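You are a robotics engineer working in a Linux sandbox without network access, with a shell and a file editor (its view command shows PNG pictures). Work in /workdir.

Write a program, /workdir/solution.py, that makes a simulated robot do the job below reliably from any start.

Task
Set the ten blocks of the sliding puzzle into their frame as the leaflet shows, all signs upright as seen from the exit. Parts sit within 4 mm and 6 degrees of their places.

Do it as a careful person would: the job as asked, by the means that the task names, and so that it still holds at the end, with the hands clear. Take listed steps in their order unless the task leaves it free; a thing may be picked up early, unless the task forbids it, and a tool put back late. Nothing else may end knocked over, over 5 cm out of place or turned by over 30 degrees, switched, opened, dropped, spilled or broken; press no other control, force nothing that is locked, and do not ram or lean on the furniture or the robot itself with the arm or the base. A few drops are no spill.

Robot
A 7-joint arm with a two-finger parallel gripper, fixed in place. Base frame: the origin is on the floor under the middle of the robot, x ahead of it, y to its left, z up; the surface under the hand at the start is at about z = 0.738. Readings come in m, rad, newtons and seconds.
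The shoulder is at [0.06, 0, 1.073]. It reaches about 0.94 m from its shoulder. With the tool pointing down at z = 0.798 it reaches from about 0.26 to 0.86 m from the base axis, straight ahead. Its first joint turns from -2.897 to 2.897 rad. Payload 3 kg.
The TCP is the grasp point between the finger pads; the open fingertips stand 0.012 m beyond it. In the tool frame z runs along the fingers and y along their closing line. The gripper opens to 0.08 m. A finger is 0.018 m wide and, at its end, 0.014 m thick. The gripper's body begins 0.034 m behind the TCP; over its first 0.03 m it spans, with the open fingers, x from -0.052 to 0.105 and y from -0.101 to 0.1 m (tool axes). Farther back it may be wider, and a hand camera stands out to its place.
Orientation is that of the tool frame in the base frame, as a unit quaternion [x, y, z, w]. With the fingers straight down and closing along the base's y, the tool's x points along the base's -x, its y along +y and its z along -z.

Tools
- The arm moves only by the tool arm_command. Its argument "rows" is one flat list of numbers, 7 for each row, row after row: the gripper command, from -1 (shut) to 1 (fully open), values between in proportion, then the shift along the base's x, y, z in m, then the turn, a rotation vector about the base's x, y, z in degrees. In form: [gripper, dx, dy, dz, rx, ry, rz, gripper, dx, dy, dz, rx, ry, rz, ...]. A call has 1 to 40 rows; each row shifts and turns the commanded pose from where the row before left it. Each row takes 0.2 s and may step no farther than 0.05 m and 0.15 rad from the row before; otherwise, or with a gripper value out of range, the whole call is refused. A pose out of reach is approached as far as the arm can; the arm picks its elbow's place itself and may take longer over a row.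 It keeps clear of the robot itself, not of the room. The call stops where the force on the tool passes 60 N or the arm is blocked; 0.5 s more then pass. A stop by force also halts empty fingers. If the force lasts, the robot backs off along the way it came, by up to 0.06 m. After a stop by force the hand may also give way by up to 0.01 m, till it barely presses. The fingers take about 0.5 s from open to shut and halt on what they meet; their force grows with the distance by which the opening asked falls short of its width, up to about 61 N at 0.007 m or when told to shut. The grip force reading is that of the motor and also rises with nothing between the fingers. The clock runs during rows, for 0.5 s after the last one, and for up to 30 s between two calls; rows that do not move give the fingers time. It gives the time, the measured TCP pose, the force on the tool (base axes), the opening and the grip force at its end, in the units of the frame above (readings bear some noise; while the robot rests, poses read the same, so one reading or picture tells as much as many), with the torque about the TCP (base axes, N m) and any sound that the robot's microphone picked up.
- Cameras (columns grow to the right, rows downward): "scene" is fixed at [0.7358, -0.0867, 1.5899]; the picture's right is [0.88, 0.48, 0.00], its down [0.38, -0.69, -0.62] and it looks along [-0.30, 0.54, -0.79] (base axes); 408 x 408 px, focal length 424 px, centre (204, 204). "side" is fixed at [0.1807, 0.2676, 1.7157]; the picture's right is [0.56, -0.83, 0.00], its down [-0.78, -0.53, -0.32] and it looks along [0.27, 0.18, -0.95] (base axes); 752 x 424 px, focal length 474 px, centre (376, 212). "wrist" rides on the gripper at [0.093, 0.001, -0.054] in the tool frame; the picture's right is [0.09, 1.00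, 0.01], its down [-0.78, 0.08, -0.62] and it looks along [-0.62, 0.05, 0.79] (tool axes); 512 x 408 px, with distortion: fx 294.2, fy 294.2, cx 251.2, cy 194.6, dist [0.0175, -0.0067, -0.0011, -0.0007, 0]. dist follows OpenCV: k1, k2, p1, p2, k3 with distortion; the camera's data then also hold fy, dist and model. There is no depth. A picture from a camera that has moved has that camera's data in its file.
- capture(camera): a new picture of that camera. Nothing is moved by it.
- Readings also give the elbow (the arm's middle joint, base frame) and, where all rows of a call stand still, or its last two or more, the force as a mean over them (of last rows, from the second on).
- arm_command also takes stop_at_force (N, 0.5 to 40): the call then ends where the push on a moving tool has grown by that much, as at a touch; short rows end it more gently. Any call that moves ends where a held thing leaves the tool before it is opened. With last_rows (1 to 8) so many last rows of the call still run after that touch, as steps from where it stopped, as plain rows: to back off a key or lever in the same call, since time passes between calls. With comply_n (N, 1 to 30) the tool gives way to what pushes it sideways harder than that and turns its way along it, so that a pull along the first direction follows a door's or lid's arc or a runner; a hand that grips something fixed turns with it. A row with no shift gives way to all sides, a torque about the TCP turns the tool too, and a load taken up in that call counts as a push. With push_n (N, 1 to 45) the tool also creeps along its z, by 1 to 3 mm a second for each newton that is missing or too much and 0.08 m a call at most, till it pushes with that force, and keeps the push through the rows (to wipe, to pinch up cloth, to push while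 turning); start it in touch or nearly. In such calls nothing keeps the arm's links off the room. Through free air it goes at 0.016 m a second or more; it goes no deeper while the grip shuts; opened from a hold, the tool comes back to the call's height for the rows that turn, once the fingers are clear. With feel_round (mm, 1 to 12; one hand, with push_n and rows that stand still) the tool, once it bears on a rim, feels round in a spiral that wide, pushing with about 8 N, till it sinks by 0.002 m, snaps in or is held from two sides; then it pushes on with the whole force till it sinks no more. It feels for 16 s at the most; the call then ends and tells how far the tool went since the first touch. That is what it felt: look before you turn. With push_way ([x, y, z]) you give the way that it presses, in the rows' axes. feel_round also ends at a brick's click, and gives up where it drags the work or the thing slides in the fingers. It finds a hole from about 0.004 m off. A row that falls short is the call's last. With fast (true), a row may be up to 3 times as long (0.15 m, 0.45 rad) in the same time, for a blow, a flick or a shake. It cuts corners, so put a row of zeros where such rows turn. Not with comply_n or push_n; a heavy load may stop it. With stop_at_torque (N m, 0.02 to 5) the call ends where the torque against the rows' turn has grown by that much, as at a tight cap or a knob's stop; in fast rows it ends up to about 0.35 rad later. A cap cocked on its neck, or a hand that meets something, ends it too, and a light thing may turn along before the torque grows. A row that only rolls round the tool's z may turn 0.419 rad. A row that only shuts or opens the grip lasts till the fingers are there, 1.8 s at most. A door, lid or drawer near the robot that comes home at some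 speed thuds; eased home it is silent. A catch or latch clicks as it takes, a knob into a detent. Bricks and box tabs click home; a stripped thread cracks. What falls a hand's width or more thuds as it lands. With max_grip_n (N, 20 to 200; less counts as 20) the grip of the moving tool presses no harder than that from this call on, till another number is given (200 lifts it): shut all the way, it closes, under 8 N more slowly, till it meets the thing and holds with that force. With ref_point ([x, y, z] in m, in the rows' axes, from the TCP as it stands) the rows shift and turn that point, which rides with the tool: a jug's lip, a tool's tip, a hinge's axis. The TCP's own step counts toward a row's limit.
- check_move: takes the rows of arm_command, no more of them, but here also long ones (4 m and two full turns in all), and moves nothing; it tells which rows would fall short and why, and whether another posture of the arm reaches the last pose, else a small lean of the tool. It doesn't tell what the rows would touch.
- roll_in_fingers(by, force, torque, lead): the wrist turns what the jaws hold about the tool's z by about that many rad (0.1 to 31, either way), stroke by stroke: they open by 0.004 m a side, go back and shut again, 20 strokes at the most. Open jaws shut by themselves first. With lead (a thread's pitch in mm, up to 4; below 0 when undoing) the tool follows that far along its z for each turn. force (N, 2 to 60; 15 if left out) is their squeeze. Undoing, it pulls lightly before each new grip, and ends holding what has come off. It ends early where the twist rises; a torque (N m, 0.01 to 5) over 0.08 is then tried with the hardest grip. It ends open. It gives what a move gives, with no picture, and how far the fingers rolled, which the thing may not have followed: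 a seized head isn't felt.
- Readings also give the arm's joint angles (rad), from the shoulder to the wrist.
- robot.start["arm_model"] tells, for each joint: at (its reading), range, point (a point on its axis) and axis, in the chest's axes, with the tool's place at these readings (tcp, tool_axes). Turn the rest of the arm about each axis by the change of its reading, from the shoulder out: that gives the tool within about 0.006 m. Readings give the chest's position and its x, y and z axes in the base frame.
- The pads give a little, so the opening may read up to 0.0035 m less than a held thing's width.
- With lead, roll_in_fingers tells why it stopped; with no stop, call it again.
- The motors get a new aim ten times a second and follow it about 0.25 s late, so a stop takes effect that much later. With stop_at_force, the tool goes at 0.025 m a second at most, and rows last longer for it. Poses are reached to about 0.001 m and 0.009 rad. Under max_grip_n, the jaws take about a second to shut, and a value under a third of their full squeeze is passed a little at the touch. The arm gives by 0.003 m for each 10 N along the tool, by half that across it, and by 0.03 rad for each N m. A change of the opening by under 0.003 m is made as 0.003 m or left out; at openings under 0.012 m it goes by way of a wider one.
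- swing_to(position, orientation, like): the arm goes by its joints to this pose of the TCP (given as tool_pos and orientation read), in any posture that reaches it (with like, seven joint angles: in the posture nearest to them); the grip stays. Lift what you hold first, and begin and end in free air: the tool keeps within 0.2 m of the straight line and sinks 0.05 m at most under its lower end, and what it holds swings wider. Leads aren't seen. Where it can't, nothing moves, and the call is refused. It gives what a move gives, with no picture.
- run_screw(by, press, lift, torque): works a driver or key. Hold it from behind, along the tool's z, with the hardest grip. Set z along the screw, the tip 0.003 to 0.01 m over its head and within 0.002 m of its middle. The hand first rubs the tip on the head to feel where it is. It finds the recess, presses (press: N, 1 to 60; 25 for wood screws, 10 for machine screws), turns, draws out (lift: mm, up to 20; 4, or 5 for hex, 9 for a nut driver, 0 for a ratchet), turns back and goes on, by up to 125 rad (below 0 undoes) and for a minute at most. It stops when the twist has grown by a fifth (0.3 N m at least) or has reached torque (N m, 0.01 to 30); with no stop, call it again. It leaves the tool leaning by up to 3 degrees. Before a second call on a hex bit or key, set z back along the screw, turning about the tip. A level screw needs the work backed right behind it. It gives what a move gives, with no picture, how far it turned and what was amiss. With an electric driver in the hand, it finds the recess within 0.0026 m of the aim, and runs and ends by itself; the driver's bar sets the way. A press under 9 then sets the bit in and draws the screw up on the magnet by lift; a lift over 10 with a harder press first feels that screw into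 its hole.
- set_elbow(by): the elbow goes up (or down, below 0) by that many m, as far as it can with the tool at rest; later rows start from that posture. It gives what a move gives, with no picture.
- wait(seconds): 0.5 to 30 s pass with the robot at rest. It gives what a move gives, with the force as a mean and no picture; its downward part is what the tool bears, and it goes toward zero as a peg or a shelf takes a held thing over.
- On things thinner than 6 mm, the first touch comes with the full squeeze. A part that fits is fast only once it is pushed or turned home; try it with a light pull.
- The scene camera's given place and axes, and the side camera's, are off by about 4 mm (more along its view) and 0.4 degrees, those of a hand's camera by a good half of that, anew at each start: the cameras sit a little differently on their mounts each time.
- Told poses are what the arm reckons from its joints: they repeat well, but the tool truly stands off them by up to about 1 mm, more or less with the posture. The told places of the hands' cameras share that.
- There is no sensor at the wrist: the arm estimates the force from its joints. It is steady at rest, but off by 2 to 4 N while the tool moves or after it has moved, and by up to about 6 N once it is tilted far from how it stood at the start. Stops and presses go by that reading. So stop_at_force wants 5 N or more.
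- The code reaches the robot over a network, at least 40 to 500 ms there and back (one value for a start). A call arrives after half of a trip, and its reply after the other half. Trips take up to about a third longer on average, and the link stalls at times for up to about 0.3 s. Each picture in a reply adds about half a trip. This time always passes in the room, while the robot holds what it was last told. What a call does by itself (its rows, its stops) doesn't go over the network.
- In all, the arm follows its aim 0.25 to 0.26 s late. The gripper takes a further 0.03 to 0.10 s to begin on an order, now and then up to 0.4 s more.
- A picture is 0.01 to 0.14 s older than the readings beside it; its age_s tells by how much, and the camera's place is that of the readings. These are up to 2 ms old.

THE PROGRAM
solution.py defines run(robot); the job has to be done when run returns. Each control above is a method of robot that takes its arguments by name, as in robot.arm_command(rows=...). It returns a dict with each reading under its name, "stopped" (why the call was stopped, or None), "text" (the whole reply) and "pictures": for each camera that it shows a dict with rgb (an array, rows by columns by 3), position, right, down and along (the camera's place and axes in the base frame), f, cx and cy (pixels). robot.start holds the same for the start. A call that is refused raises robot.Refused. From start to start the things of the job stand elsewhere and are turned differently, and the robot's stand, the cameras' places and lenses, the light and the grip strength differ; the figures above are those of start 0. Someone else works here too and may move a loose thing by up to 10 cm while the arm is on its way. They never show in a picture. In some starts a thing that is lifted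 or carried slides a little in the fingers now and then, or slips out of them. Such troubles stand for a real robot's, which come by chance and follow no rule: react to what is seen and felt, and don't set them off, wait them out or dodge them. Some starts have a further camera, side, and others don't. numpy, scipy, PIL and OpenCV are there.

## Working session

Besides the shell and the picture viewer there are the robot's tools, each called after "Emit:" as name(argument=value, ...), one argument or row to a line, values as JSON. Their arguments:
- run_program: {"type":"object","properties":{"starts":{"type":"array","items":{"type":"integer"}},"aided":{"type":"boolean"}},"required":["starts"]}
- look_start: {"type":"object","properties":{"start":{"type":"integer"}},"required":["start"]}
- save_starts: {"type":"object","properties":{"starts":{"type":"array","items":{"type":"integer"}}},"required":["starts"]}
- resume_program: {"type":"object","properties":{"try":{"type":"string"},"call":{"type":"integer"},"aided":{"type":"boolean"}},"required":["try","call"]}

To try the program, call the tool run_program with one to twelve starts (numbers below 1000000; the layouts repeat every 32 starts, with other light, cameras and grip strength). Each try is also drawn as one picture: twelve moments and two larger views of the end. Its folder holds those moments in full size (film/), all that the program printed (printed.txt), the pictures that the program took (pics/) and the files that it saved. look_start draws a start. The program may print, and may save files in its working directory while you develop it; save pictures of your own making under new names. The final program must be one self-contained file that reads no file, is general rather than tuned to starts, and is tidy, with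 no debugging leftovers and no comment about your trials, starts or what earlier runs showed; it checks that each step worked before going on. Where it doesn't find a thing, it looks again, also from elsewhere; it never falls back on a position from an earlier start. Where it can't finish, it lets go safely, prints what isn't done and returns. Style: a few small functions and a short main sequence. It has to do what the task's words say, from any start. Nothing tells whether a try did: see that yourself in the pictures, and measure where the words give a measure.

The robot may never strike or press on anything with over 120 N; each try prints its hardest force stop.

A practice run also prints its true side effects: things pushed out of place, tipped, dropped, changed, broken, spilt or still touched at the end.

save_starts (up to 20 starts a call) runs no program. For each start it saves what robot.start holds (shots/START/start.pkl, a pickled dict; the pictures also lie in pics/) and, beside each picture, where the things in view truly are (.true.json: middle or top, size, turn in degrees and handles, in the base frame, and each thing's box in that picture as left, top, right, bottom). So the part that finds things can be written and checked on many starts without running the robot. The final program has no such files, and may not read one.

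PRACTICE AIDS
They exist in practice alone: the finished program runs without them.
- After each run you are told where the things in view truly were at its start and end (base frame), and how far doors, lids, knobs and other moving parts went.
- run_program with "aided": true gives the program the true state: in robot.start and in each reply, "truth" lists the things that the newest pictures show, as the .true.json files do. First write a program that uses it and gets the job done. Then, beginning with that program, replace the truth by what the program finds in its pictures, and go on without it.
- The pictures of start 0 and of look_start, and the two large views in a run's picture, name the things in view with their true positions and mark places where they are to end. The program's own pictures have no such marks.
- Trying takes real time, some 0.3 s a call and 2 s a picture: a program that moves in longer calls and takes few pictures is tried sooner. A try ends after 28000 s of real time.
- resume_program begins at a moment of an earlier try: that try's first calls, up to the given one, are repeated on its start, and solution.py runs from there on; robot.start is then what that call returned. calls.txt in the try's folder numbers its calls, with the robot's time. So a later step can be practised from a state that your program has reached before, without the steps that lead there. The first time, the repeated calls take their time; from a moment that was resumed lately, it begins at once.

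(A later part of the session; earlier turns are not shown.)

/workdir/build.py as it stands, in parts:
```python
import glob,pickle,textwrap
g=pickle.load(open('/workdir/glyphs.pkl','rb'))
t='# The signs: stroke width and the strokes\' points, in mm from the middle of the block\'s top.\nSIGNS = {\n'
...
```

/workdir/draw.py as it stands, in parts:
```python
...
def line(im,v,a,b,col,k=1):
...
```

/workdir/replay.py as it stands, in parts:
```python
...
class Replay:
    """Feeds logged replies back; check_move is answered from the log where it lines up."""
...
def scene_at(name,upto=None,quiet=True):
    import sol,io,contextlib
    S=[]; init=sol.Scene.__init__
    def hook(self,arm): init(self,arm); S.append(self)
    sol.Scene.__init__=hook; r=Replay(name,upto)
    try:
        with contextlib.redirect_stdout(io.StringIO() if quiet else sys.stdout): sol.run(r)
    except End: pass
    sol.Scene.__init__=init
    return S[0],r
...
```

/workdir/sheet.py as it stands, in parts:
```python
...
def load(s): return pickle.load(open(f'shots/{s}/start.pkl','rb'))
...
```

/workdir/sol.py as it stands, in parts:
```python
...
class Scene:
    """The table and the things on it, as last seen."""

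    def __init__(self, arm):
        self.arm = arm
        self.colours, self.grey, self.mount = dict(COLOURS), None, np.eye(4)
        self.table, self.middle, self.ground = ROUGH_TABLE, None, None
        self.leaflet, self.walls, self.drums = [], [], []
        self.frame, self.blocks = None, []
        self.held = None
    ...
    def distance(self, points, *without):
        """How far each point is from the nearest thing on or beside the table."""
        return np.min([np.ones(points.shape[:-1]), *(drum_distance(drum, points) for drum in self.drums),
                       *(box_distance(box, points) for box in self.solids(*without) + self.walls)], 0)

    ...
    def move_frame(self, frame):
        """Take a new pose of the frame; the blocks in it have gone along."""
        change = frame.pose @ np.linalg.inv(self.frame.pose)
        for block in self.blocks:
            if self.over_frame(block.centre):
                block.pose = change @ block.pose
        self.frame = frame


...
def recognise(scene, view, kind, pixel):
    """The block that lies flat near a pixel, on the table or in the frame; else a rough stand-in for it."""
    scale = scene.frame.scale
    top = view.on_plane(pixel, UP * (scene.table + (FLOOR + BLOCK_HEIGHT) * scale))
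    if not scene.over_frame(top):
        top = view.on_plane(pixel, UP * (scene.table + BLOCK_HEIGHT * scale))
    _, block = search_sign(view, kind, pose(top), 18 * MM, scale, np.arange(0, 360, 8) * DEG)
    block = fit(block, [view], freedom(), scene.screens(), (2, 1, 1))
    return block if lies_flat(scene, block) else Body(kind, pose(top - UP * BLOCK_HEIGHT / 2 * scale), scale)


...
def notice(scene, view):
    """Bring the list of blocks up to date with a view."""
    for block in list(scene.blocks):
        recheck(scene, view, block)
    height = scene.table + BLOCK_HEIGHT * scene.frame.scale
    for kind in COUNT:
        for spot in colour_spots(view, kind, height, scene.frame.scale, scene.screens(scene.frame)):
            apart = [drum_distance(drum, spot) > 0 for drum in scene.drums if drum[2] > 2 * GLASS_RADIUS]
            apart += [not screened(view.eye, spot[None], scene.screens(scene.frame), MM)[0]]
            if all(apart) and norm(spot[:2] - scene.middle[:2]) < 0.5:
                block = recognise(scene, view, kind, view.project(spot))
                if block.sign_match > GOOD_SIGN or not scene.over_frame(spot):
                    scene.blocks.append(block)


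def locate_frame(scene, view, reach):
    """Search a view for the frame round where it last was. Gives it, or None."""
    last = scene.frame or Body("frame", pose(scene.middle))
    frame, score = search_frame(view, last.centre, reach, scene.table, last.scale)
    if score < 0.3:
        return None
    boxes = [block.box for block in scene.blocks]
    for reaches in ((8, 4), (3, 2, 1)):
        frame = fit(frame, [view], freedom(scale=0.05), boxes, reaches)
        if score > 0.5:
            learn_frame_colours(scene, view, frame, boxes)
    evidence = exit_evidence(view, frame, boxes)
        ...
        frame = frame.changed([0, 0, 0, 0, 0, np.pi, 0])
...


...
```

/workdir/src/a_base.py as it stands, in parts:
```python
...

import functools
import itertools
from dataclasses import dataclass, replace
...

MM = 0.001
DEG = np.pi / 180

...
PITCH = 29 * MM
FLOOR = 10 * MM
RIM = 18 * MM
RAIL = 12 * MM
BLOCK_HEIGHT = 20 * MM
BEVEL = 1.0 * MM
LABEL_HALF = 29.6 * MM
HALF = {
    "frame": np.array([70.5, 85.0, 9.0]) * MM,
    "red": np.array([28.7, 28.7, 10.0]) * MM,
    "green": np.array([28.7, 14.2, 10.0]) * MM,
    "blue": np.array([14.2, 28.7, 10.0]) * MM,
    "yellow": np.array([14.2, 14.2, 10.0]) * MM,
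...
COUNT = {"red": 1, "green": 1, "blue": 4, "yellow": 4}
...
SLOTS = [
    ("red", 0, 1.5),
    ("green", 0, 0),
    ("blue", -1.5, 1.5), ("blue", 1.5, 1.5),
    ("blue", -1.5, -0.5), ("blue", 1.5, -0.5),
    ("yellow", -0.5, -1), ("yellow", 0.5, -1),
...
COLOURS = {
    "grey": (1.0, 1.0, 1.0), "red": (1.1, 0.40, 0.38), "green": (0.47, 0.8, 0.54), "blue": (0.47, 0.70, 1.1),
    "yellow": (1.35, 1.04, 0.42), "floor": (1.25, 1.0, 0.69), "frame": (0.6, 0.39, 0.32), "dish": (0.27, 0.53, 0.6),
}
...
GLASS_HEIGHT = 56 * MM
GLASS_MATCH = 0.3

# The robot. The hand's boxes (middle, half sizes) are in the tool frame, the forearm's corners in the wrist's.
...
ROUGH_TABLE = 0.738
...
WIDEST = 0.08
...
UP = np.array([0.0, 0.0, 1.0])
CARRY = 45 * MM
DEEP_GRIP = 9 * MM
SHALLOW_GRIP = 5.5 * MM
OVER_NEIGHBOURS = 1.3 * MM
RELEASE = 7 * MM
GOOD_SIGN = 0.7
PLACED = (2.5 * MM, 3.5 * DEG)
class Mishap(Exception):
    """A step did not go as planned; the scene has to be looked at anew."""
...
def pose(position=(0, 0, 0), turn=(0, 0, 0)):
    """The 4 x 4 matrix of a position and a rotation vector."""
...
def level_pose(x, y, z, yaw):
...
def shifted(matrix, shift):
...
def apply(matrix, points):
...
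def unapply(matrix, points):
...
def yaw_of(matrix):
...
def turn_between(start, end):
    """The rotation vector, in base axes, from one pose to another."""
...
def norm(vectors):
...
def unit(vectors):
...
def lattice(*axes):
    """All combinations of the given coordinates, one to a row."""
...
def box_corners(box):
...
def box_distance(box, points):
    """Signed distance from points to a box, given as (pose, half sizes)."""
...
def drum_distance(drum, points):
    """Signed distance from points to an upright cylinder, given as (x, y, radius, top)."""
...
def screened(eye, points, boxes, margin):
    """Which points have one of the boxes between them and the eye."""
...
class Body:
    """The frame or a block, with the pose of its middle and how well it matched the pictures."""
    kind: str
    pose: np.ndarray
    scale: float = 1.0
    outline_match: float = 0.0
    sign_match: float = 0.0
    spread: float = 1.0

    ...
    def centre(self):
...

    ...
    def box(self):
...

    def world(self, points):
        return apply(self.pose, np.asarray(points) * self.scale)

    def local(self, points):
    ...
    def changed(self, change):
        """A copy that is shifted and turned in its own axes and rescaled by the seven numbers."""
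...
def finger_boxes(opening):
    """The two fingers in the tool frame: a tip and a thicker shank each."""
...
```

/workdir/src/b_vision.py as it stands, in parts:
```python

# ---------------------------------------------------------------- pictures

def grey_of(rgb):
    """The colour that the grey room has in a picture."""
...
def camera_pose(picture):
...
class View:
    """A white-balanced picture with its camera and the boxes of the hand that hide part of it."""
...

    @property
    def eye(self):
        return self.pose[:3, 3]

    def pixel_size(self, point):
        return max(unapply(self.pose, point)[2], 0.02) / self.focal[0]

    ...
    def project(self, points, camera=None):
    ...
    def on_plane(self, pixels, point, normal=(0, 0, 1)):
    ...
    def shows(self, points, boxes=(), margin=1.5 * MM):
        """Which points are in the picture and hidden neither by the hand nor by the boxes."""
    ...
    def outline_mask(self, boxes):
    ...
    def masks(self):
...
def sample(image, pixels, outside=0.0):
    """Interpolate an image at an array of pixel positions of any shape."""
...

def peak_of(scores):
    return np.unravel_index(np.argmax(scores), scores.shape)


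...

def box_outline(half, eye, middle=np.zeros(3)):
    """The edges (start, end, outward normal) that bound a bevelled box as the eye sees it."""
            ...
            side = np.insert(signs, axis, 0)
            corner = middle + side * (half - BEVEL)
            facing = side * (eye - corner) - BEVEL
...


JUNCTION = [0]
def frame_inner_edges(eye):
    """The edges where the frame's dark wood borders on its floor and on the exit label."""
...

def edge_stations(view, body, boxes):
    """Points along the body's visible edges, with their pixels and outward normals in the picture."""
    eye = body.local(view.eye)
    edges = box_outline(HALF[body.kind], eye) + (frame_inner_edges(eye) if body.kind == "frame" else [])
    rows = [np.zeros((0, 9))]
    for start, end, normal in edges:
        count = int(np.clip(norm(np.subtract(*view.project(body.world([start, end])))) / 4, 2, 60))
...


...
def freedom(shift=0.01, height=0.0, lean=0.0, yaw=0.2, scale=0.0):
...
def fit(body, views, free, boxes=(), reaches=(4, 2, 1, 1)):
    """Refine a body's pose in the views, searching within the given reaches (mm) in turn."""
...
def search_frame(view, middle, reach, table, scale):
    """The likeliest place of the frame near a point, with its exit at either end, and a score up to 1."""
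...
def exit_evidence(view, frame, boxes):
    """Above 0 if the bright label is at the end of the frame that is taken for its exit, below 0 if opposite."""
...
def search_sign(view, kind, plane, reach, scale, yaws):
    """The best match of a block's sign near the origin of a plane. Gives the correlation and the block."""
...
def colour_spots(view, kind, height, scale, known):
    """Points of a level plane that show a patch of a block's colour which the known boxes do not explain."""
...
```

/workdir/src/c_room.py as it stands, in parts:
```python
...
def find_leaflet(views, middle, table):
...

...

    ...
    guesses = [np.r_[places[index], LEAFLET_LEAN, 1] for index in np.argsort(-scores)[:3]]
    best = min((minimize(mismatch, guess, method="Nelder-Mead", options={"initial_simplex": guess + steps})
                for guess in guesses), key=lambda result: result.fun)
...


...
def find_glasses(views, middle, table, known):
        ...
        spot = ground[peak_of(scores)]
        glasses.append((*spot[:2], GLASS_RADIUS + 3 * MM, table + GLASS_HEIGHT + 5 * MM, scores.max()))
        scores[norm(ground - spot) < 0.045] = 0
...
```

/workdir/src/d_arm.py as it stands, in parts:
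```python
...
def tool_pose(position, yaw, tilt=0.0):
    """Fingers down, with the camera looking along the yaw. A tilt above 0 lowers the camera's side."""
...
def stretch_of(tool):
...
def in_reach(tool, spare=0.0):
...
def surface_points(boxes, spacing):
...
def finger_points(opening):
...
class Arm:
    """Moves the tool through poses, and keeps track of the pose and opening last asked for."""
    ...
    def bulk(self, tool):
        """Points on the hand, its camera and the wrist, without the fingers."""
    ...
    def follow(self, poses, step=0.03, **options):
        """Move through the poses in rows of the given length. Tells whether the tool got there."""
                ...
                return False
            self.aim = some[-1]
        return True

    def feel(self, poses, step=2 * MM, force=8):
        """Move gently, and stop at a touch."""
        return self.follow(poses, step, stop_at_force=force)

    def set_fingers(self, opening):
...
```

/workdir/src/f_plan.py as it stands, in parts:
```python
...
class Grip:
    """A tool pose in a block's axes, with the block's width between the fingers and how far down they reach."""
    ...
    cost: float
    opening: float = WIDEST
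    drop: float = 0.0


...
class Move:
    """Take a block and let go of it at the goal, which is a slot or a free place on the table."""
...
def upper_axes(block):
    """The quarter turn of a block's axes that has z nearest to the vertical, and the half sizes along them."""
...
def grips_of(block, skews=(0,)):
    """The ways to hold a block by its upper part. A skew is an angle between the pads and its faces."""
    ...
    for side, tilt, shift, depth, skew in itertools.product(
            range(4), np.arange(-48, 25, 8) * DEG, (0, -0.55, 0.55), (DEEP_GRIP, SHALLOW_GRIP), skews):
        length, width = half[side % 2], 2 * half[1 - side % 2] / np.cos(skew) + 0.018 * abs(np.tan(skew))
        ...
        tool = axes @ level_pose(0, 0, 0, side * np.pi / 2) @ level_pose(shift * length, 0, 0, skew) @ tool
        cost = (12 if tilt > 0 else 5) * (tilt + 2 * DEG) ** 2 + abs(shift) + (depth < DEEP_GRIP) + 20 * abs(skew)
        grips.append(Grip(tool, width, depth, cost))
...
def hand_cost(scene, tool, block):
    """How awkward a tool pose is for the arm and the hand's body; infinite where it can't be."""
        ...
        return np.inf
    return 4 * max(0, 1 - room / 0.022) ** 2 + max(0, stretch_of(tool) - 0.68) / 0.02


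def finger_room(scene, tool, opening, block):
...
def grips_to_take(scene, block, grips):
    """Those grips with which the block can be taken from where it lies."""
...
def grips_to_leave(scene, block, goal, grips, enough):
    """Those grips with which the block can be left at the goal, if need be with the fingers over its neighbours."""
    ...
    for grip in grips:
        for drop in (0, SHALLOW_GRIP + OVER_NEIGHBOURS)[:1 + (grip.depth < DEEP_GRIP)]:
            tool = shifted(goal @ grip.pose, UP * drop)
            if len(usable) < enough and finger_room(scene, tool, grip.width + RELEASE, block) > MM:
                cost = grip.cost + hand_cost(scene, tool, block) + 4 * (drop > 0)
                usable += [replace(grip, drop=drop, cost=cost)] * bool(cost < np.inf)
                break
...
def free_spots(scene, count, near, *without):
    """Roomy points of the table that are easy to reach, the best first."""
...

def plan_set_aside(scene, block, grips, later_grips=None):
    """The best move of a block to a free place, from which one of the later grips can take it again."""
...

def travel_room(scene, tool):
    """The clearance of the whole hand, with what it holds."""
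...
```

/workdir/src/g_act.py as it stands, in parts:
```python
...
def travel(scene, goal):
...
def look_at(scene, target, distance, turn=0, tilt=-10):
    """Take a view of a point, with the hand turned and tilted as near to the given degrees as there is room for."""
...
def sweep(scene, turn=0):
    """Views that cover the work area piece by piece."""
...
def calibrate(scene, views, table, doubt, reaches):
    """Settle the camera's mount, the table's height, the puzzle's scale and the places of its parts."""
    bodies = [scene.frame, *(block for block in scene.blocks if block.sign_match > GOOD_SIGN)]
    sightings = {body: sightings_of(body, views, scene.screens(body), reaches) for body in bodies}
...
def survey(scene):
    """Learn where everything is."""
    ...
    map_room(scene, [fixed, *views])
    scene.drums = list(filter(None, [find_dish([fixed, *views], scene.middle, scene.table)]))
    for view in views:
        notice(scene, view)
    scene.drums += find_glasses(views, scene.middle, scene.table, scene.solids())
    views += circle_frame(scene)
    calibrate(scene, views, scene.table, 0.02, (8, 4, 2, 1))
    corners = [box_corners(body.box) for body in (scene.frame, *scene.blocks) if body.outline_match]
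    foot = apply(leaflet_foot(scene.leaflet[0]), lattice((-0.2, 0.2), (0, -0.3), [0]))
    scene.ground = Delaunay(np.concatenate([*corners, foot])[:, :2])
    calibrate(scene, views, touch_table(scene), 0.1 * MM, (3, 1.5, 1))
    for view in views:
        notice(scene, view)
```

```bash
cd /workdir && cp glyphs.pkl glyphs0.pkl && python3 - <<'EOF'
import pickle,numpy as np
g=pickle.load(open('glyphs0.pkl','rb'))
for k,(dx,dy,a,s) in {'red':(-.09,.05,-.36,.47),'green':(-.56,.06,.45,.73),'blue':(-.24,-.11,-.07,.93),'yellow':(-.25,-.06,.29,1.66)}.items():
    a=np.radians(a); R=np.array([[np.cos(a),-np.sin(a)],[np.sin(a),np.cos(a)]])*(1+(s-.45)/100)
    g[k]=(g[k][0],[np.array(p)@R.T+(dx,dy) for p in g[k][1]])
pickle.dump(g,open('glyphs.pkl','wb'))

p='/workdir/src/a_base.py'; s=open(p).read()
s=s.replace('LABEL_HALF = 29.6 * MM\n','')
s=s.replace('''DEEP_GRIP = 9 * MM
SHALLOW_GRIP = 5.5 * MM
OVER_NEIGHBOURS = 1.3 * MM
''','''GRIP_DEPTHS = (14 * MM, 9 * MM, 6 * MM)
''').replace('GLASS_MATCH = 0.3\n','GLASS_MATCH = 0.38\n')
s=s.replace('''    def world(self, points):''','''    @property
    def level(self):
        return self.pose[2, 2] > np.cos(3 * DEG)

    def world(self, points):''').replace('''    scale: float = 1.0
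    outline_match''','''    scale: float = 1.0
    sure: bool = False
    outline_match''')
open(p,'w').write(s)

p='/workdir/src/b_vision.py'; s=open(p).read()
i=s.index('JUNCTION = [0]'); j=s.index('def edge_stations')
s=s[:i]+s[j:]
s=s.replace('''    eye = body.local(view.eye)
    edges = box_outline(HALF[body.kind], eye) + (frame_inner_edges(eye) if body.kind == "frame" else [])
    rows = [np.zeros((0, 9))]
    for start, end, normal in edges:''','''    rows = [np.zeros((0, 9))]
    for start, end, normal in box_outline(HALF[body.kind], body.local(view.eye)):''')
s=s.replace('def box_outline(half, eye, middle=np.zeros(3)):','def box_outline(half, eye):').replace('corner = middle + side * (half - BEVEL)','corner = side * (half - 1.35 * BEVEL)')
open(p,'w').write(s)

p='/workdir/src/c_room.py'; s=open(p).read()
s=s.replace(", table + GLASS_HEIGHT + 5 * MM, scores.max()))",", table + GLASS_HEIGHT + 5 * MM))")
open(p,'w').write(s)

p='/workdir/src/d_arm.py'; s=open(p).read()
s=s.replace('''            self.aim = some[-1]
        return True
''','''            self.aim = some[-1]
        if not options:
            drift = pose(0.2 * (self.tool - self.aim)[:3, 3] + self.aim[:3, 3], 0.2 * turn_between(self.aim, self.tool))
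            self.aim = drift @ shifted(self.aim, -self.aim[:3, 3])
        return True
''')
open(p,'w').write(s)
EOF
cat > src/e_scene.py <<'EOF'


# ---------------------------------------------------------------- what is known of the scene

class Scene:
    """The table and the things on it, as last seen."""

    def __init__(self, arm):
        self.arm, self.tool_seen = arm, arm.tool
        self.colours, self.grey, self.mount = dict(COLOURS), None, np.eye(4)
        self.table, self.middle, self.ground = ROUGH_TABLE, None, None
        self.leaflet, self.walls, self.dish, self.glasses = [], [], [], []
        self.frame, self.blocks, self.held = None, [], None
        self.setbacks = []

    def view(self):
        picture = self.arm.robot.capture(camera="wrist")["pictures"]["wrist"]
        if self.grey is None:
            self.grey = grey_of(picture["rgb"])
        self.tool_seen = camera_pose(picture) @ np.linalg.inv(self.arm.camera)
        fingers = [(self.tool_seen @ matrix, half) for matrix, half in finger_boxes(self.arm.width)]
        return View(picture, self.grey, self.colours, self.mount, fingers)

    def hold(self, block):
        """Note that a block, posed as in the last view, is in the fingers."""
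        self.held = replace(block, pose=np.linalg.inv(self.tool_seen) @ block.pose)

    def carried(self, tool):
        return replace(self.held, pose=tool @ self.held.pose)

    def tool_for(self, place):
        """The tool pose that gives the held block this pose."""
        return place @ np.linalg.inv(self.held.pose)

    def solids(self, *without):
        bodies = [body for body in (self.frame, *self.blocks) if body and body not in without]
        return [*self.leaflet, *(box for body in bodies for box in body.solids())]

    def screens(self, *without):
        return self.solids(*without) + ([self.carried(self.tool_seen).box] if self.held else [])

    def distance(self, points, *without):
        """How far each point is from the nearest thing on or beside the table."""
        drums = [drum_distance(drum, points) for drum in self.dish + self.glasses]
        boxes = [box_distance(box, points) for box in self.solids(*without) + self.walls]
        return np.min([np.ones(points.shape[:-1]), *drums, *boxes], 0)

    def clearance(self, points, *without):
        return min(self.distance(points, *without).min(), points[:, 2].min() - self.table)

    def slot_pose(self, slot):
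        at = np.array([slot[1] * PITCH, slot[2] * PITCH, FLOOR + (BLOCK_HEIGHT - RIM) / 2])
        return self.frame.pose @ pose(at * self.frame.scale)

    def known(self, kind):
        return [block for block in self.blocks if block.kind == kind and block.sure]

    def missing(self):
        return [kind for kind in COUNT if len(self.known(kind)) + bool(self.held and self.held.kind == kind) < COUNT[kind]]

    def block_in(self, slot, tolerance=PLACED):
        place = self.slot_pose(slot)
        return next((block for block in self.known(slot[0]) if norm(block.centre - place[:3, 3]) < tolerance[0]
                     and norm(turn_between(block.pose, place)) < tolerance[1]), None)

    def loose(self, *kinds):
        placed = [self.block_in(slot) for slot in SLOTS]
        return [block for kind in kinds for block in self.known(kind) if block not in placed]

    def over_frame(self, point):
        return (np.abs(self.frame.local(point)) < HALF["frame"])[:2].all()

    def move_frame(self, frame):
        """Take a new pose of the frame; the blocks in it have gone along."""
        change = frame.pose @ np.linalg.inv(self.frame.pose)
        for block in self.blocks:
            if self.over_frame(block.centre):
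                block.pose = change @ block.pose
        self.frame = frame


def learn_colour(scene, view, name, points):
    if len(points) > 8 and unit(view.eye - points[0])[2] > 0.65:
        seen = np.median(sample(view.rgb, view.project(points)), 0)
        seen *= np.mean(COLOURS[name]) / seen.mean()
        scene.colours[name] = 0.6 * np.array(scene.colours[name]) + 0.4 * seen


def learn_frame_colours(scene, view, frame, boxes):
    rail, along = HALF["frame"][0] - RAIL / 2, np.linspace(-0.05, 0.05, 20)
    for name, xs, z in (("frame", (-rail, rail), RIM), ("floor", (-0.03, 0, 0.03), FLOOR)):
        points = frame.world(lattice(xs, along, [z - RIM / 2]))
        learn_colour(scene, view, name, points[view.shows(points, boxes)])


def locate_frame(scene, view, reach):
    """Search a view for the frame round where it last was. Gives it, or None."""
    last = scene.frame or Body("frame", pose(scene.middle))
    frame, score = search_frame(view, last.centre, reach, scene.table, last.scale)
    if score < 0.25:
        return None
    boxes = [(frame.pose @ np.linalg.inv(last.pose) @ block.pose, block.box[1]) if scene.over_frame(block.centre)
             else block.box for block in scene.blocks]
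    for reaches in ((8, 4), (3, 2, 1)):
        frame = fit(frame, [view], freedom(scale=0 if last.sure else 0.05), boxes, reaches)
        if score > 0.5 and not last.sure:
            learn_frame_colours(scene, view, frame, boxes)
    evidence = exit_evidence(view, frame, boxes)
    if evidence + 0.2 * bool(scene.frame) * (frame.pose[:3, 0] @ last.pose[:3, 0]) < 0:
        frame = frame.changed([0, 0, 0, 0, 0, np.pi, 0])
    found = frame.outline_match > 0.6 and frame.spread < MM and (scene.frame or abs(evidence) > 0.25)
    return replace(frame, sure=last.sure) if found else None


def track_frame(scene, view):
    """Follow small shifts of the frame. Tells whether it is still about where it was."""
    boxes = scene.screens(scene.frame)
    if len(edge_stations(view, scene.frame, boxes)[0]) < 25:
        return True
    frame = fit(scene.frame, [view], freedom(0.5 * MM, yaw=0.005), boxes)
    if frame.outline_match > 0.65:
        scene.move_frame(frame)
    return frame.outline_match > 0.65


def has_room(scene, block, *without):
    return scene.distance(surface_points([block.box], 0.01), *without).min() > -2.5 * MM


def recognise(scene, view, kind, pixel):
    """The block that lies flat near a pixel, on the table or in the frame; else a rough stand-in for it."""
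    scale = scene.frame.scale
    top = view.on_plane(pixel, UP * (scene.table + (FLOOR + BLOCK_HEIGHT) * scale))
    if not scene.over_frame(top):
        top = view.on_plane(pixel, UP * (scene.table + BLOCK_HEIGHT * scale))
    _, block = search_sign(view, kind, pose(top), 18 * MM, scale, np.arange(0, 360, 8) * DEG)
    block = fit(block, [view], freedom(), scene.screens(), (2, 1, 1))
    if lies_flat(scene, view, block):
        return replace(block, sure=True)
    return Body(kind, pose(top - UP * BLOCK_HEIGHT / 2 * scale), scale)


def lies_flat(scene, view, block, *without):
    """Whether a block that was fitted as lying flat matches its sign and does not cut into anything."""
    doubtful = [other for other in scene.blocks if not other.sure]
    return block.sign_match > GOOD_SIGN and has_room(scene, block, *without, *doubtful)


def recheck(scene, view, block):
    """Measure a block anew if the view shows it well, and forget it if it is not there."""
    rim = lattice(np.linspace(-1, 1, 7), np.linspace(-1, 1, 7), [1])
    paint = block.world(rim[np.abs(rim[:, :2]).max(1) == 1] * (HALF[block.kind] - (3 * MM, 3 * MM, 0)))
    others, steepness = scene.screens(block), unit(view.eye - block.centre)[2]
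    shown = paint[view.shows(paint, others, 0)]
    if len(shown) < 0.7 * len(paint) or steepness < 0.5:
        return
    there = sample(view.masks[block.kind], view.project(shown)).mean() > 0.5
    close = view.pixel_size(block.centre) / steepness < 1.1 * MM
    if there and block.sure and not (close and resting(scene, block)):
        return
    seen = fit(block, [view], freedom(), others, (4, 2, 1))
    if lies_flat(scene, view, seen, block):
        block.pose, block.sure = seen.pose, True
        learn_colour(scene, view, block.kind, shown if there else [])
    elif not there or (steepness > 0.7 and seen.sign_match):
        scene.blocks.remove(block)


def resting(scene, block):
    """Whether a block lies sign up on the table or on the frame's floor."""
    base = scene.table + (FLOOR * scene.over_frame(block.centre) + BLOCK_HEIGHT / 2) * block.scale
    return block.level and abs(block.centre[2] - base) < 2 * MM


def notice(scene, view):
    """Bring the list of blocks up to date with a view."""
    for block in list(scene.blocks):
        recheck(scene, view, block)
    height = scene.table + BLOCK_HEIGHT * scene.frame.scale
    for kind in COUNT:
        for spot in colour_spots(view, kind, height, scene.frame.scale, scene.screens(scene.frame)):
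            explained = screened(view.eye, spot[None], scene.screens(scene.frame), MM)[0]
            on_dish = any(drum_distance(dish, spot) < 0 for dish in scene.dish)
            if not explained and norm(spot[:2] - scene.middle[:2]) < 0.55:
                block = recognise(scene, view, kind, view.project(spot))
                scene.blocks += [block] if block.sure or not on_dish else []
    scene.blocks = [block for block in scene.blocks if block.sure or block.kind in scene.missing()]


def silhouette_gains(scene, view, block):
    """For each pixel near a block, +1 where it shows its colour, 0 where something may hide it, else -1."""
    near = view.outline_mask([(block.pose, np.full(3, norm(block.box[1]) + 0.01))])
    hiding = view.outline_mask([*view.hand, *scene.screens(scene.frame, block)])
    coloured = ndimage.binary_opening(view.masks[block.kind] * near * ~hiding, iterations=2)
    coloured = ndimage.binary_fill_holes(ndimage.binary_closing(coloured, iterations=5))
    return np.where(coloured, 1.0, hiding - 1.0)


def fit_tumbled(scene, views, block):
    """The pose of a block that lies any way round, from its silhouettes and its sign in several views."""
    gains = [silhouette_gains(scene, view, block) for view in views]
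    running = [np.cumsum(gain, 1) for gain in gains]
    rays = [(view.eye, unit(view.rays(np.argwhere(gain > 0).mean(0)[::-1])))
            for view, gain in zip(views, gains) if (gain > 0).sum() > 100]
    if len(rays) < 2:
        return None
    middle = least_squares(lambda at: np.ravel([np.cross(at - eye, ray) for eye, ray in rays]), block.centre).x

    def mismatch(numbers):
        corners = box_corners((pose(numbers[:3], numbers[3:]), block.box[1]))
        sunk = max(0, scene.table - corners[:, 2].min()) / MM
        return 20 * sunk ** 2 - sum(sum_within(sums, view.project(corners)) for view, sums in zip(views, running))

    guesses = sorted((np.r_[middle, turn] for turn in Rotation.random(400, random_state=0).as_rotvec()), key=mismatch)
    steps = np.r_[np.zeros((1, 6)), np.diag([4 * MM] * 3 + [0.2] * 3)]
    rough = sorted((minimize(mismatch, guess, method="Nelder-Mead",
                             options={"initial_simplex": guess + steps, "maxfev": 400}).x for guess in guesses[:10]),
                   key=mismatch)[0]
    others, free = scene.screens(block), freedom(height=0.01, lean=0.2)
    square = HALF[block.kind][0] == HALF[block.kind][1]
    turns = [pose(turn=(over, 0, 0)) @ pose(turn=UP * about)
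             for over in (0, np.pi) for about in np.arange(0, 360, 90 if square else 180) * DEG]
    fits = [fit(replace(block, pose=pose(rough[:3], rough[3:]) @ turn), views, free, others, (3, 2, 1)) for turn in turns]
    # A sign that no view shows is on the face that is turned away from them.
    best = max(fits, key=lambda seen: seen.sign_match if seen.sign_match > 0.6 else
               -1 - max(unit(view.eye - seen.centre) @ seen.pose[:3, 2] for view in views))
    return replace(best, sure=True) if best.outline_match > 0.6 or best.sign_match > 0.85 else None
EOF
python3 - <<'EOF'
p='/workdir/src/b_vision.py'; s=open(p).read()
s=s.replace('''def peak_of(scores):''','''def sum_within(running, pixels):
    """The sum of an image over the convex hull of some pixels, given the running sums along its rows."""
    hull = cv2.convexHull(np.float32(pixels))[:, 0]
    sides = np.roll(hull, -1, 0) - hull
    points = hull + np.arange(0.5, 20)[:, None, None] / 20 * sides
    return sample(running, np.clip(points, 0, np.array(running.shape[::-1]) - 1)).mean(0) @ sides[:, 1]


def peak_of(scores):''')
open(p,'w').write(s)

p='/workdir/src/f_plan.py'; s=open(p).read()
s=s.replace('(0, -0.55, 0.55), (DEEP_GRIP, SHALLOW_GRIP), skews)','(0, -0.55, 0.55), GRIP_DEPTHS, skews)')
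s=s.replace('abs(shift) + (depth < DEEP_GRIP) + 20 * abs(skew)','abs(shift) + (8 * MM / depth) ** 2 + 20 * abs(skew)')
s=s.replace('''    return 4 * max(0, 1 - room / 0.022) ** 2 + max(0, stretch_of(tool) - 0.68) / 0.02
''','''    setbacks = sum(norm((tool - bad)[:2, 3]) < 0.02 and norm(turn_between(tool, bad)) < 0.2 for bad in scene.setbacks)
    return 4 * max(0, 1 - room / 0.022) ** 2 + max(0, stretch_of(tool) - 0.68) / 0.02 + setbacks ** 2
''')
s=s.replace('for drop in (0, SHALLOW_GRIP + OVER_NEIGHBOURS)[:1 + (grip.depth < DEEP_GRIP)]:','for drop in (0, grip.depth + 1.3 * MM)[:1 + (grip.depth == GRIP_DEPTHS[-1])]:')
s=s.replace('''    opening: float = WIDEST
    drop: float = 0.0
''','''    opening: float = WIDEST
''').replace('replace(grip, drop=drop, cost=cost)','replace(grip, cost=cost)')
s=s.replace("if len(usable) < enough and finger_room(","if len(usable) < enough and in_reach(tool) and finger_room(")
i=s.index('def plan_set_aside'); j=s.index('def travel_room')
s=s[:i]+'''def attitudes_to_leave(block):
    """How to turn a block when setting it down: level, or so that it topples a quarter turn towards sign up."""
    axes, _ = upper_axes(block)
    if axes[2, 2] > 0.5:
        return [np.eye(4)]
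    hinge = np.cross(axes[2, :3], UP) if axes[2, 2] > -0.5 else np.eye(3)[np.argmax(HALF[block.kind])]
    return [pose(turn=way * hinge * 70 * DEG) @ axes.T for way in (1, -1)[:1 + (axes[2, 2] < -0.5)]]


def plan_set_aside(scene, block, grips, later_grips=None):
    """The best move of a block to a free place, from which one of the later grips can take it again; or None."""
    moves, yaw = [], yaw_of(block.pose @ upper_axes(block)[0])
    for spot in free_spots(scene, 4, block.centre, *[block] * bool(later_grips)):
        for attitude, turn in itertools.product(attitudes_to_leave(block), np.arange(-180, 180, 30) * DEG):
            height = np.abs(attitude[2, :3]) @ block.box[1]
            goal = pose(spot + UP * height, UP * (yaw + turn)) @ attitude
            now = grips_to_leave(scene, block, goal, [grip for grip in grips if (goal @ grip.pose)[2, 2] < -0.6][:16], 2)
            later = grips_to_leave(scene, block, goal, later_grips[:8], 1) if now and later_grips else now
            if later:
                moves.append(Move(block, now[0], goal, now[0].cost + later[0].cost + 0.2 * abs(turn) + 3))
        if moves:
            return min(moves, key=lambda move: move.cost)
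    return None


def any_grips(scene, block):
    """Grips that can take the block: square ones if there are any, else askew."""
    return (grips_to_take(scene, block, grips_of(block))
            or grips_to_take(scene, block, grips_of(block, np.r_[-30, -20, -10, 10, 20, 30] * DEG)))


def moves_to_slot(scene, blocks, slot):
    """Moves that bring one of the blocks into the slot, or to where it can be gripped well for that."""
    goal = scene.slot_pose(slot)
    moves = [Move(block, grip, goal, grip.cost, slot) for block in blocks
             for grip in grips_to_leave(scene, block, goal, grips_to_take(scene, block, grips_of(block)), 30)[:1]]
    ideal = grips_to_leave(scene, blocks[0], goal, sorted(grips_of(blocks[0]), key=lambda grip: grip.cost), 30)
    if ideal and all(move.cost > ideal[0].cost + 3.5 for move in moves):
        moves += [plan_set_aside(scene, block, any_grips(scene, block), ideal) for block in blocks]
    return [move for move in moves if move]


def plan_move(scene, slot):
    """The next move towards filling a slot. Blocks that have tumbled or that lie in the way come first."""
    loose = scene.loose(*COUNT)
    strays = [block for block in loose if scene.over_frame(block.centre) or not resting(scene, block)]
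    wanted = [block for block in scene.loose(slot[0]) if resting(scene, block)]
    wanted = [block for block in wanted if block in strays] or wanted
    moves = moves_to_slot(scene, wanted, slot) if wanted and set(strays) <= set(wanted) else []
    if moves:
        return min(moves, key=lambda move: move.cost)
    close = [block for block in loose if any(0 < norm(block.centre - other.centre) < 0.085 for other in wanted)]
    for block in sorted(strays, key=lambda block: -block.centre[2]) + close:
        move = plan_set_aside(scene, block, any_grips(scene, block))
        if move:
            return move
    raise Mishap(f"the hand can't bring a {slot[0]} block to its place")


def plan_push(scene, slot):
    """Start and end of a push with the shut fingers that brings a block lying near its slot home; or None."""
    block, place = scene.block_in(slot, (0.014, 0.4)), scene.slot_pose(slot)
    if block is None or scene.block_in(slot) or not resting(scene, block):
        return None
    offset, pushes = unapply(place, block.centre), []
    for axis, side, tilt, turn in itertools.product((0, 1), (-1, 1), np.arange(-32, 17, 16) * DEG, (0, np.pi)):
        outward, half = side * np.eye(3)[axis], block.box[1]
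        protrusion = (unapply(place, box_corners(block.box)) @ outward).max() - half[axis]
        tool = tool_pose((0, 0, 0), axis * np.pi / 2 + turn, tilt)
        tips = apply(tool, finger_points(0))
        tips = tips[tips[:, 2] < tips[:, 2].min() + GRIP_DEPTHS[1]]
        end = outward * (half[axis] - 0.8 * MM - (tips @ outward).min()) + UP * (half[2] - GRIP_DEPTHS[1] - tips[:, 2].min())
        start, end = [place @ shifted(tool, end + outward * back) for back in (protrusion + 5 * MM, 0)]
        if protrusion > 1.5 * MM and finger_room(scene, start, 0, None) > MM:
            pushes.append((hand_cost(scene, end, None) + 5 * abs(tilt) - offset @ outward / MM, start, end))
    cost, start, end = min(pushes, key=lambda push: push[0], default=(np.inf, None, None))
    return (block, start, end) if cost < np.inf else None


'''+s[j:]
open(p,'w').write(s)

p='/workdir/src/g_act.py'; s=open(p).read()
s=s.replace("scene.drums = list(","scene.dish = list(").replace("scene.drums += find_glasses","scene.glasses = find_glasses")
s=s.replace("if block.sign_match > GOOD_SIGN)]","if block.sure)]").replace("for body in (scene.frame, *scene.blocks) if body.outline_match]","for body in (scene.frame, *scene.blocks)]")
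s=s.replace('''0.1 * MM, (3, 1.5, 1))
    for view in views:
        notice(scene, view)
''','''0.1 * MM, (3, 1.5, 1))
    scene.frame.sure = True


def look_at_frame(scene, turn=0, distance=0.24):
    """Look at the frame from above, searching farther if it has been moved. Gives the view that shows it."""
    views = (look_at(scene, scene.frame.centre, far, turn + more, -24) for far, more in ((distance, 0), (0.36, 0), (0.3, 70)))
    for view in itertools.chain(views, sweep(scene)):
        frame = fit(scene.frame, [view], freedom(), scene.screens(scene.frame), (6, 3, 1.5, 1))
        if frame.outline_match < 0.75 or frame.spread > 0.5 * MM:
            frame = locate_frame(scene, view, 0.2)
        if frame:
            scene.move_frame(frame)
            notice(scene, view)
            return view
    raise Mishap("the frame was not found")


def examine(scene, block):
    """Look at a doubtful block from above and, unless that settles it, from all round."""
    views = [look_at(scene, block.centre, 0.19, 0, -24)]
    track_frame(scene, views[0])
    notice(scene, views[0])
    near = [other for other in scene.blocks if other.kind == block.kind and not other.sure
            and norm(other.centre - block.centre) < 0.05]
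    if near:
        block = replace(block, pose=pose(np.mean([other.centre for other in near], 0)))
        views += [look_at(scene, block.centre, 0.17, turn, 5) for turn in (-80, 45, 170)]
        scene.blocks = [other for other in scene.blocks if other not in near]
        scene.blocks += filter(None, [fit_tumbled(scene, views, block)])


def take_stock(scene, spot):
    """Look round, starting at a spot, till all the blocks are known or there is nowhere left to look."""
    views = itertools.chain((look_at(scene, at, 0.27, 0, -24) for at in (spot, scene.frame.centre)),
                            sweep(scene), sweep(scene, 70))
    examined = []
    while scene.missing():
        doubtful = [block for block in scene.blocks
                    if not block.sure and all(norm(block.centre - at) > 0.025 for at in examined)]
        if doubtful:
            block = min(doubtful, key=lambda block: norm(block.centre - spot))
            examined.append(block.centre)
            dev("examine", block.kind, block.centre.round(3))  #DEV
            with contextlib.suppress(Mishap):
                examine(scene, block)
        elif view := next(views, None):
            dev("search", scene.missing())  #DEV
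            notice(scene, view)
        else:
            break
''').replace('print("','dev("')
open(p,'w').write(s)
p='/workdir/src/a_base.py'; s=open(p).read()
s=s.replace('import functools\n','import contextlib\nimport functools\n').replace('''MM = 0.001
''','''def dev(*a): pass  #DEV
MM = 0.001
''')
open(p,'w').write(s)
EOF
cat > src/h_main.py <<'EOF'


# ---------------------------------------------------------------- handling the blocks

def rise(scene):
    """Lift the hand straight up to where it, and what it holds, is above everything flat."""
    height = scene.table + BLOCK_HEIGHT + CARRY + 5 * MM - scene.arm.aim[2, 3]
    if height > MM:
        scene.arm.follow([shifted(scene.arm.aim, UP * height)], 0.012)


def check_hold(scene):
    width = np.abs(scene.held.pose[1, :3]) @ scene.held.box[1] * 2
    if scene.arm.width < 0.4 * width or "left the tool" in (scene.arm.reading["stopped"] or ""):
        kind, scene.held = scene.held.kind, None
        raise Mishap(f"the {kind} block slipped out of the fingers")


def confirm(scene, block):
    """Look at a block and its surroundings once more, from just above."""
    view = scene.view()
    frame_there = track_frame(scene, view) or norm(block.centre - scene.frame.centre) > 0.25
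    seen = fit(block, [view], freedom(2 * MM, yaw=0.05), scene.screens(block))
    notice(scene, view)
    dev("  confirm", ((seen.centre - block.centre) * 1000).round(1), seen.sign_match, seen.outline_match, frame_there)  #DEV
    if not frame_there or max(seen.outline_match, seen.sign_match) < GOOD_SIGN:
        raise Mishap(f"the {block.kind if frame_there else 'frame'} piece is not where it was")
    scene.blocks = [other for other in scene.blocks if box_distance(seen.box, other.centre) > 0] + [seen]
    return seen


def pick(scene, move):
    """Take a block, see how it sits in the fingers and lift it."""
    arm, grip = scene.arm, move.grip
    travel(scene, shifted(move.block.pose @ grip.pose, UP * CARRY))
    block = confirm(scene, move.block)
    tool = block.pose @ grip.pose
    if finger_room(scene, tool, grip.opening, block) < 0:
        raise Mishap(f"there is no room for the fingers beside the {block.kind} block")
    arm.opening = grip.opening
    if not arm.feel([shifted(tool, UP * 0.025), tool], 4 * MM):
        raise Mishap(f"the fingers met something at the {block.kind} block")
    arm.set_fingers(0)
    scene.blocks.remove(block)
    if abs(arm.width - grip.width) > 0.35 * grip.width:
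        raise Mishap(f"the fingers missed the {block.kind} block")
    scene.hold(fit(block, [scene.view()], freedom(2 * MM, scale=0.005), scene.solids(), (4, 2, 1, 1)))
    dev("  in hand", (scene.held.centre - np.linalg.inv(grip.pose)[:3, 3]).round(4) * 1000, scene.held.scale / scene.frame.scale, scene.held.sign_match, scene.held.outline_match, "w", (arm.width - grip.width) * 1000)  #DEV
    arm.follow([shifted(tool, UP * CARRY)], 0.012)
    check_hold(scene)


def carry(scene, goal):
    """Bring the held block over the goal and see whether it has slid in the fingers. Gives the view."""
    lowest = box_corners((goal, scene.held.box[1]))[:, 2].min()
    try:
        travel(scene, shifted(scene.tool_for(goal), UP * (scene.table + CARRY - lowest)))
    finally:
        check_hold(scene)
    view = scene.view()
    expected = scene.carried(scene.tool_seen)
    block = fit(expected, [view], freedom(0.2 * MM, MM, 0.005, 0.005), (), (3, 1.5, 1))
    if block.outline_match < 0.85 or norm(block.centre - expected.centre) > 0.8 * MM:
        block = fit(expected, [view], freedom(MM, 4 * MM, 0.05, 0.03), (), (8, 5, 3, 1.5, 1, 1))
    dev("  slid", expected.local(block.centre).round(4) * 1000, (turn_between(expected.pose, block.pose) / DEG).round(1), block.sign_match, block.outline_match)  #DEV
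    scene.hold(replace(block if block.outline_match > 0.6 else expected, sure=block.outline_match > 0.6))
    return view


def let_go(scene):
    """Open the fingers a little, draw them away and look at what they have left."""
    arm = scene.arm
    block = replace(scene.carried(arm.tool), scale=scene.frame.scale, sure=False)
    height = scene.table + (FLOOR * scene.over_frame(block.centre) + BLOCK_HEIGHT / 2) * block.scale
    arm.set_fingers(arm.width + RELEASE)
    scene.held = None
    scene.blocks.append(replace(block, pose=level_pose(*block.centre[:2], height, yaw_of(block.pose))))
    look_back(scene)


def look_back(scene):
    rise(scene)
    scene.arm.set_fingers(WIDEST)
    view = scene.view()
    if not track_frame(scene, view):
        raise Mishap("the frame is not where it was")
    notice(scene, view)
    dev("  placed", [(unapply(scene.slot_pose(s), b.centre)[:2] * 1000).round(1).tolist() for s in SLOTS for b in [scene.block_in(s, (0.014, 0.5))] if b], scene.missing())  #DEV


def way_in(scene, slot, drop):
    """Offsets from the slot, in the frame's axes, that lead a block in and shove its neighbours into line."""
    _, x, y = slot
    side, scale = np.sign(x), scene.frame.scale
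    over_blocks, over_rim = BLOCK_HEIGHT * scale + 3 * MM, (RIM - FLOOR) * scale + 3 * MM
    low = max(drop, 2 * MM)
    if abs(x) > 1:
        back = 1.2 * MM if y < -1.5 else -3 * MM
        way = [(3 * MM * side, -3 * MM, over_blocks), (3 * MM * side, -3 * MM, over_rim),
               (-1.2 * MM * side, back, over_rim), (-1.2 * MM * side, back, low)]
        home = 0.7 * MM * side
    else:
        outline = surface_points([(scene.slot_pose(slot) @ pose((0, -3 * MM, 5 * MM)), scene.held.box[1])], 0.005)
        across = max(np.arange(-2.5, 2.6, 0.1) * MM, key=lambda across: min(
            scene.clearance(outline + across * scene.frame.pose[:3, 0]), 3 * MM) - 0.01 * abs(across)) if side else 0
        way = [(across, -3 * MM, over_blocks), (across, -3 * MM, low)]
        home = 1.1 * MM * side if side < 0 else across
    return [*way, (home, 0.5 * MM, low), (home, 0.5 * MM, max(drop, 0.3 * MM))]


def release_height(scene, place):
    """How far above a place the held block has to be let go for the fingers to stay clear of its neighbours."""
    for drop in np.arange(0, 10, 0.5) * MM:
        tool = shifted(scene.tool_for(place), UP * drop)
        if (finger_room(scene, tool, scene.arm.width + RELEASE, None) > MM
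                and scene.clearance(scene.arm.bulk(tool)) > 2 * MM):
            return drop
    raise Mishap(f"the {scene.held.kind} block sits badly in the fingers")


def insert(scene, slot):
    """Set the held block into its slot. Where it meets something, look again and aim a little to one side."""
    for aside in (0, 0, 0.8 * MM, -0.8 * MM):
        view = carry(scene, scene.slot_pose(slot))
        before = scene.frame  #DEV
        if not (track_frame(scene, view) and scene.held.sure):
            raise Mishap(f"the {'frame' if scene.held.sure else 'held block'} is not where it was")
        dev("  frame", before.local(scene.frame.centre)[:2].round(4) * 1000, (turn_between(before.pose, scene.frame.pose) / DEG)[2], scene.frame.outline_match, scene.frame.spread * 1000)  #DEV
        place = scene.slot_pose(slot)
        offsets = way_in(scene, slot, release_height(scene, place))
        dev("  way", (np.array(offsets)[[0, -1]] * 1000).round(1).tolist())  #DEV
        scene.arm.feel([scene.tool_for(place @ pose(np.add(offset, (aside, 0, 0)))) for offset in offsets])
        check_hold(scene)
        if unapply(place, scene.carried(scene.arm.tool).centre)[2] < max(offsets[-1][2] + 2 * MM, 5 * MM):
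            return let_go(scene)
        rise(scene)
        check_hold(scene)
    raise Mishap(f"the {slot[0]} block does not go in")


def set_down(scene, goal):
    """Set the held block down on the table."""
    carry(scene, goal)
    scene.arm.feel([shifted(scene.tool_for(goal), UP * 0.3 * MM)], 3 * MM)
    check_hold(scene)
    let_go(scene)


def push_home(scene, block, start, end):
    scene.arm.set_fingers(0)
    travel(scene, shifted(start, UP * (CARRY - FLOOR)))
    if not scene.arm.feel([start], 4 * MM):
        raise Mishap(f"the fingers met something beside the {block.kind} block")
    scene.arm.feel([end, start])
    block.sure = False
    look_back(scene)


def work_on(scene, slot):
    """Make one move towards filling a slot."""
    push = next(filter(None, (plan_push(scene, other) for other in SLOTS)), None)
    if push:
        dev("PUSH", push[0].kind)  #DEV
        return push_home(scene, *push)
    move = plan_move(scene, slot)
    dev(slot, "direct" if move.slot else "ASIDE " + move.block.kind, "cost %.1f tilt %.0f depth %.0f" % (move.cost, -np.degrees(np.arcsin((move.block.pose @ move.grip.pose)[2, 0])), move.grip.depth * 1000), move.block.centre.round(3))  #DEV
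    try:
        pick(scene, move)
        insert(scene, slot) if move.slot else set_down(scene, move.goal)
    except Mishap:
        scene.setbacks += [move.block.pose @ move.grip.pose, move.goal @ move.grip.pose][:1 + bool(scene.held)]
        raise


def free_hand(scene):
    """Get the hand clear and empty, and find the frame again."""
    arm = scene.arm
    if not scene.held and arm.opening < arm.width - 3 * MM:
        arm.set_fingers(arm.width + RELEASE)
    rise(scene)
    if not scene.held:
        arm.set_fingers(WIDEST)
    look_at_frame(scene)
    if scene.held:
        check_hold(scene)
        move = plan_set_aside(scene, scene.carried(arm.aim @ np.eye(4)), [Grip(scene.tool_for(np.eye(4)), arm.width, 0, 0)])
        if move is None:
            raise Mishap("there is no free place for the held block")
        set_down(scene, move.goal)


def open_slots(scene):
    return [slot for slot in SLOTS if not scene.block_in(slot)]


def assemble(scene):
    """Fill the slots in the leaflet's order, till a last look from above finds them all filled."""
    upset, mishaps = False, 0
    for _ in range(60):
        try:
            spot = np.r_[scene.arm.aim[:2, 3], scene.table]
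            if upset:
                free_hand(scene)
            upset = False
            if not open_slots(scene):
                look_at_frame(scene, distance=0.2)
            take_stock(scene, spot)
            if not open_slots(scene):
                return
            work_on(scene, open_slots(scene)[0])
        except Mishap as mishap:
            print(f"Setback: {mishap}.")
            dev("MISHAP", mishap)  #DEV
            upset, mishaps = True, mishaps + 1
            if mishaps > 12:
                raise


def run(robot):
    scene = Scene(Arm(robot))
    survey(scene)
    dev("table", scene.table, scene.frame.scale, len(scene.blocks), "glasses", len(scene.glasses), "walls", len(scene.walls))  #DEV
    assemble(scene)
    print("open:", open_slots(scene))
EOF
cat > dev_tail.py <<'EOF'


class _Rec:
    def __init__(self, robot):
        self._r = robot; self.start = robot.start; self.Refused = robot.Refused; self.log = []
    def __getattr__(self, name):
        def call(**kw):
            try: o = getattr(self._r, name)(**kw)
            except self.Refused as e:
                self.log.append((name, kw, str(e))); dev('REFUSED', name, e); raise
            self.log.append((name, kw, o))
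            if o.get('stopped'): dev('  STOP', o['stopped'][:60], o.get('force'))
            return o
        return call

_run = run
def run(robot):
    import pickle, time, traceback
    global dev
    r = _Rec(robot); t = time.process_time(); f = open('dev.txt', 'w')
    def dev(*a): print('[%d]' % len(r.log), *[round(float(x), 4 if a[0] in ('table', 'rough') else 2) if isinstance(x, (float, np.floating)) else x for x in a], file=f, flush=True)
    try: _run(r)
    except Exception: dev(traceback.format_exc()); print(traceback.format_exc()[-300:])
    dev('calls', len(r.log), 'cpu %.0f' % (time.process_time() - t))
    pickle.dump((dict(robot.start), r.log), open('log.pkl', 'wb'))
EOF
python3 - <<'EOF'
p='/workdir/replay.py'; s=open(p).read()
s=s.replace("sol.Scene.__init__=hook; r=Replay(name,upto)","sol.Scene.__init__=hook; r=Replay(name,upto); sol.dev=lambda *a: print('[%d]'%len(r.log),*[round(float(x),3) if isinstance(x,(float,np.floating)) else x for x in a])")
open(p,'w').write(s)
EOF
sh mk.sh; df -h /workdir | tail -1; du -sh runs
```

```text
/dev/vda        252G  2.2G   79G   3% /
454M	runs
```

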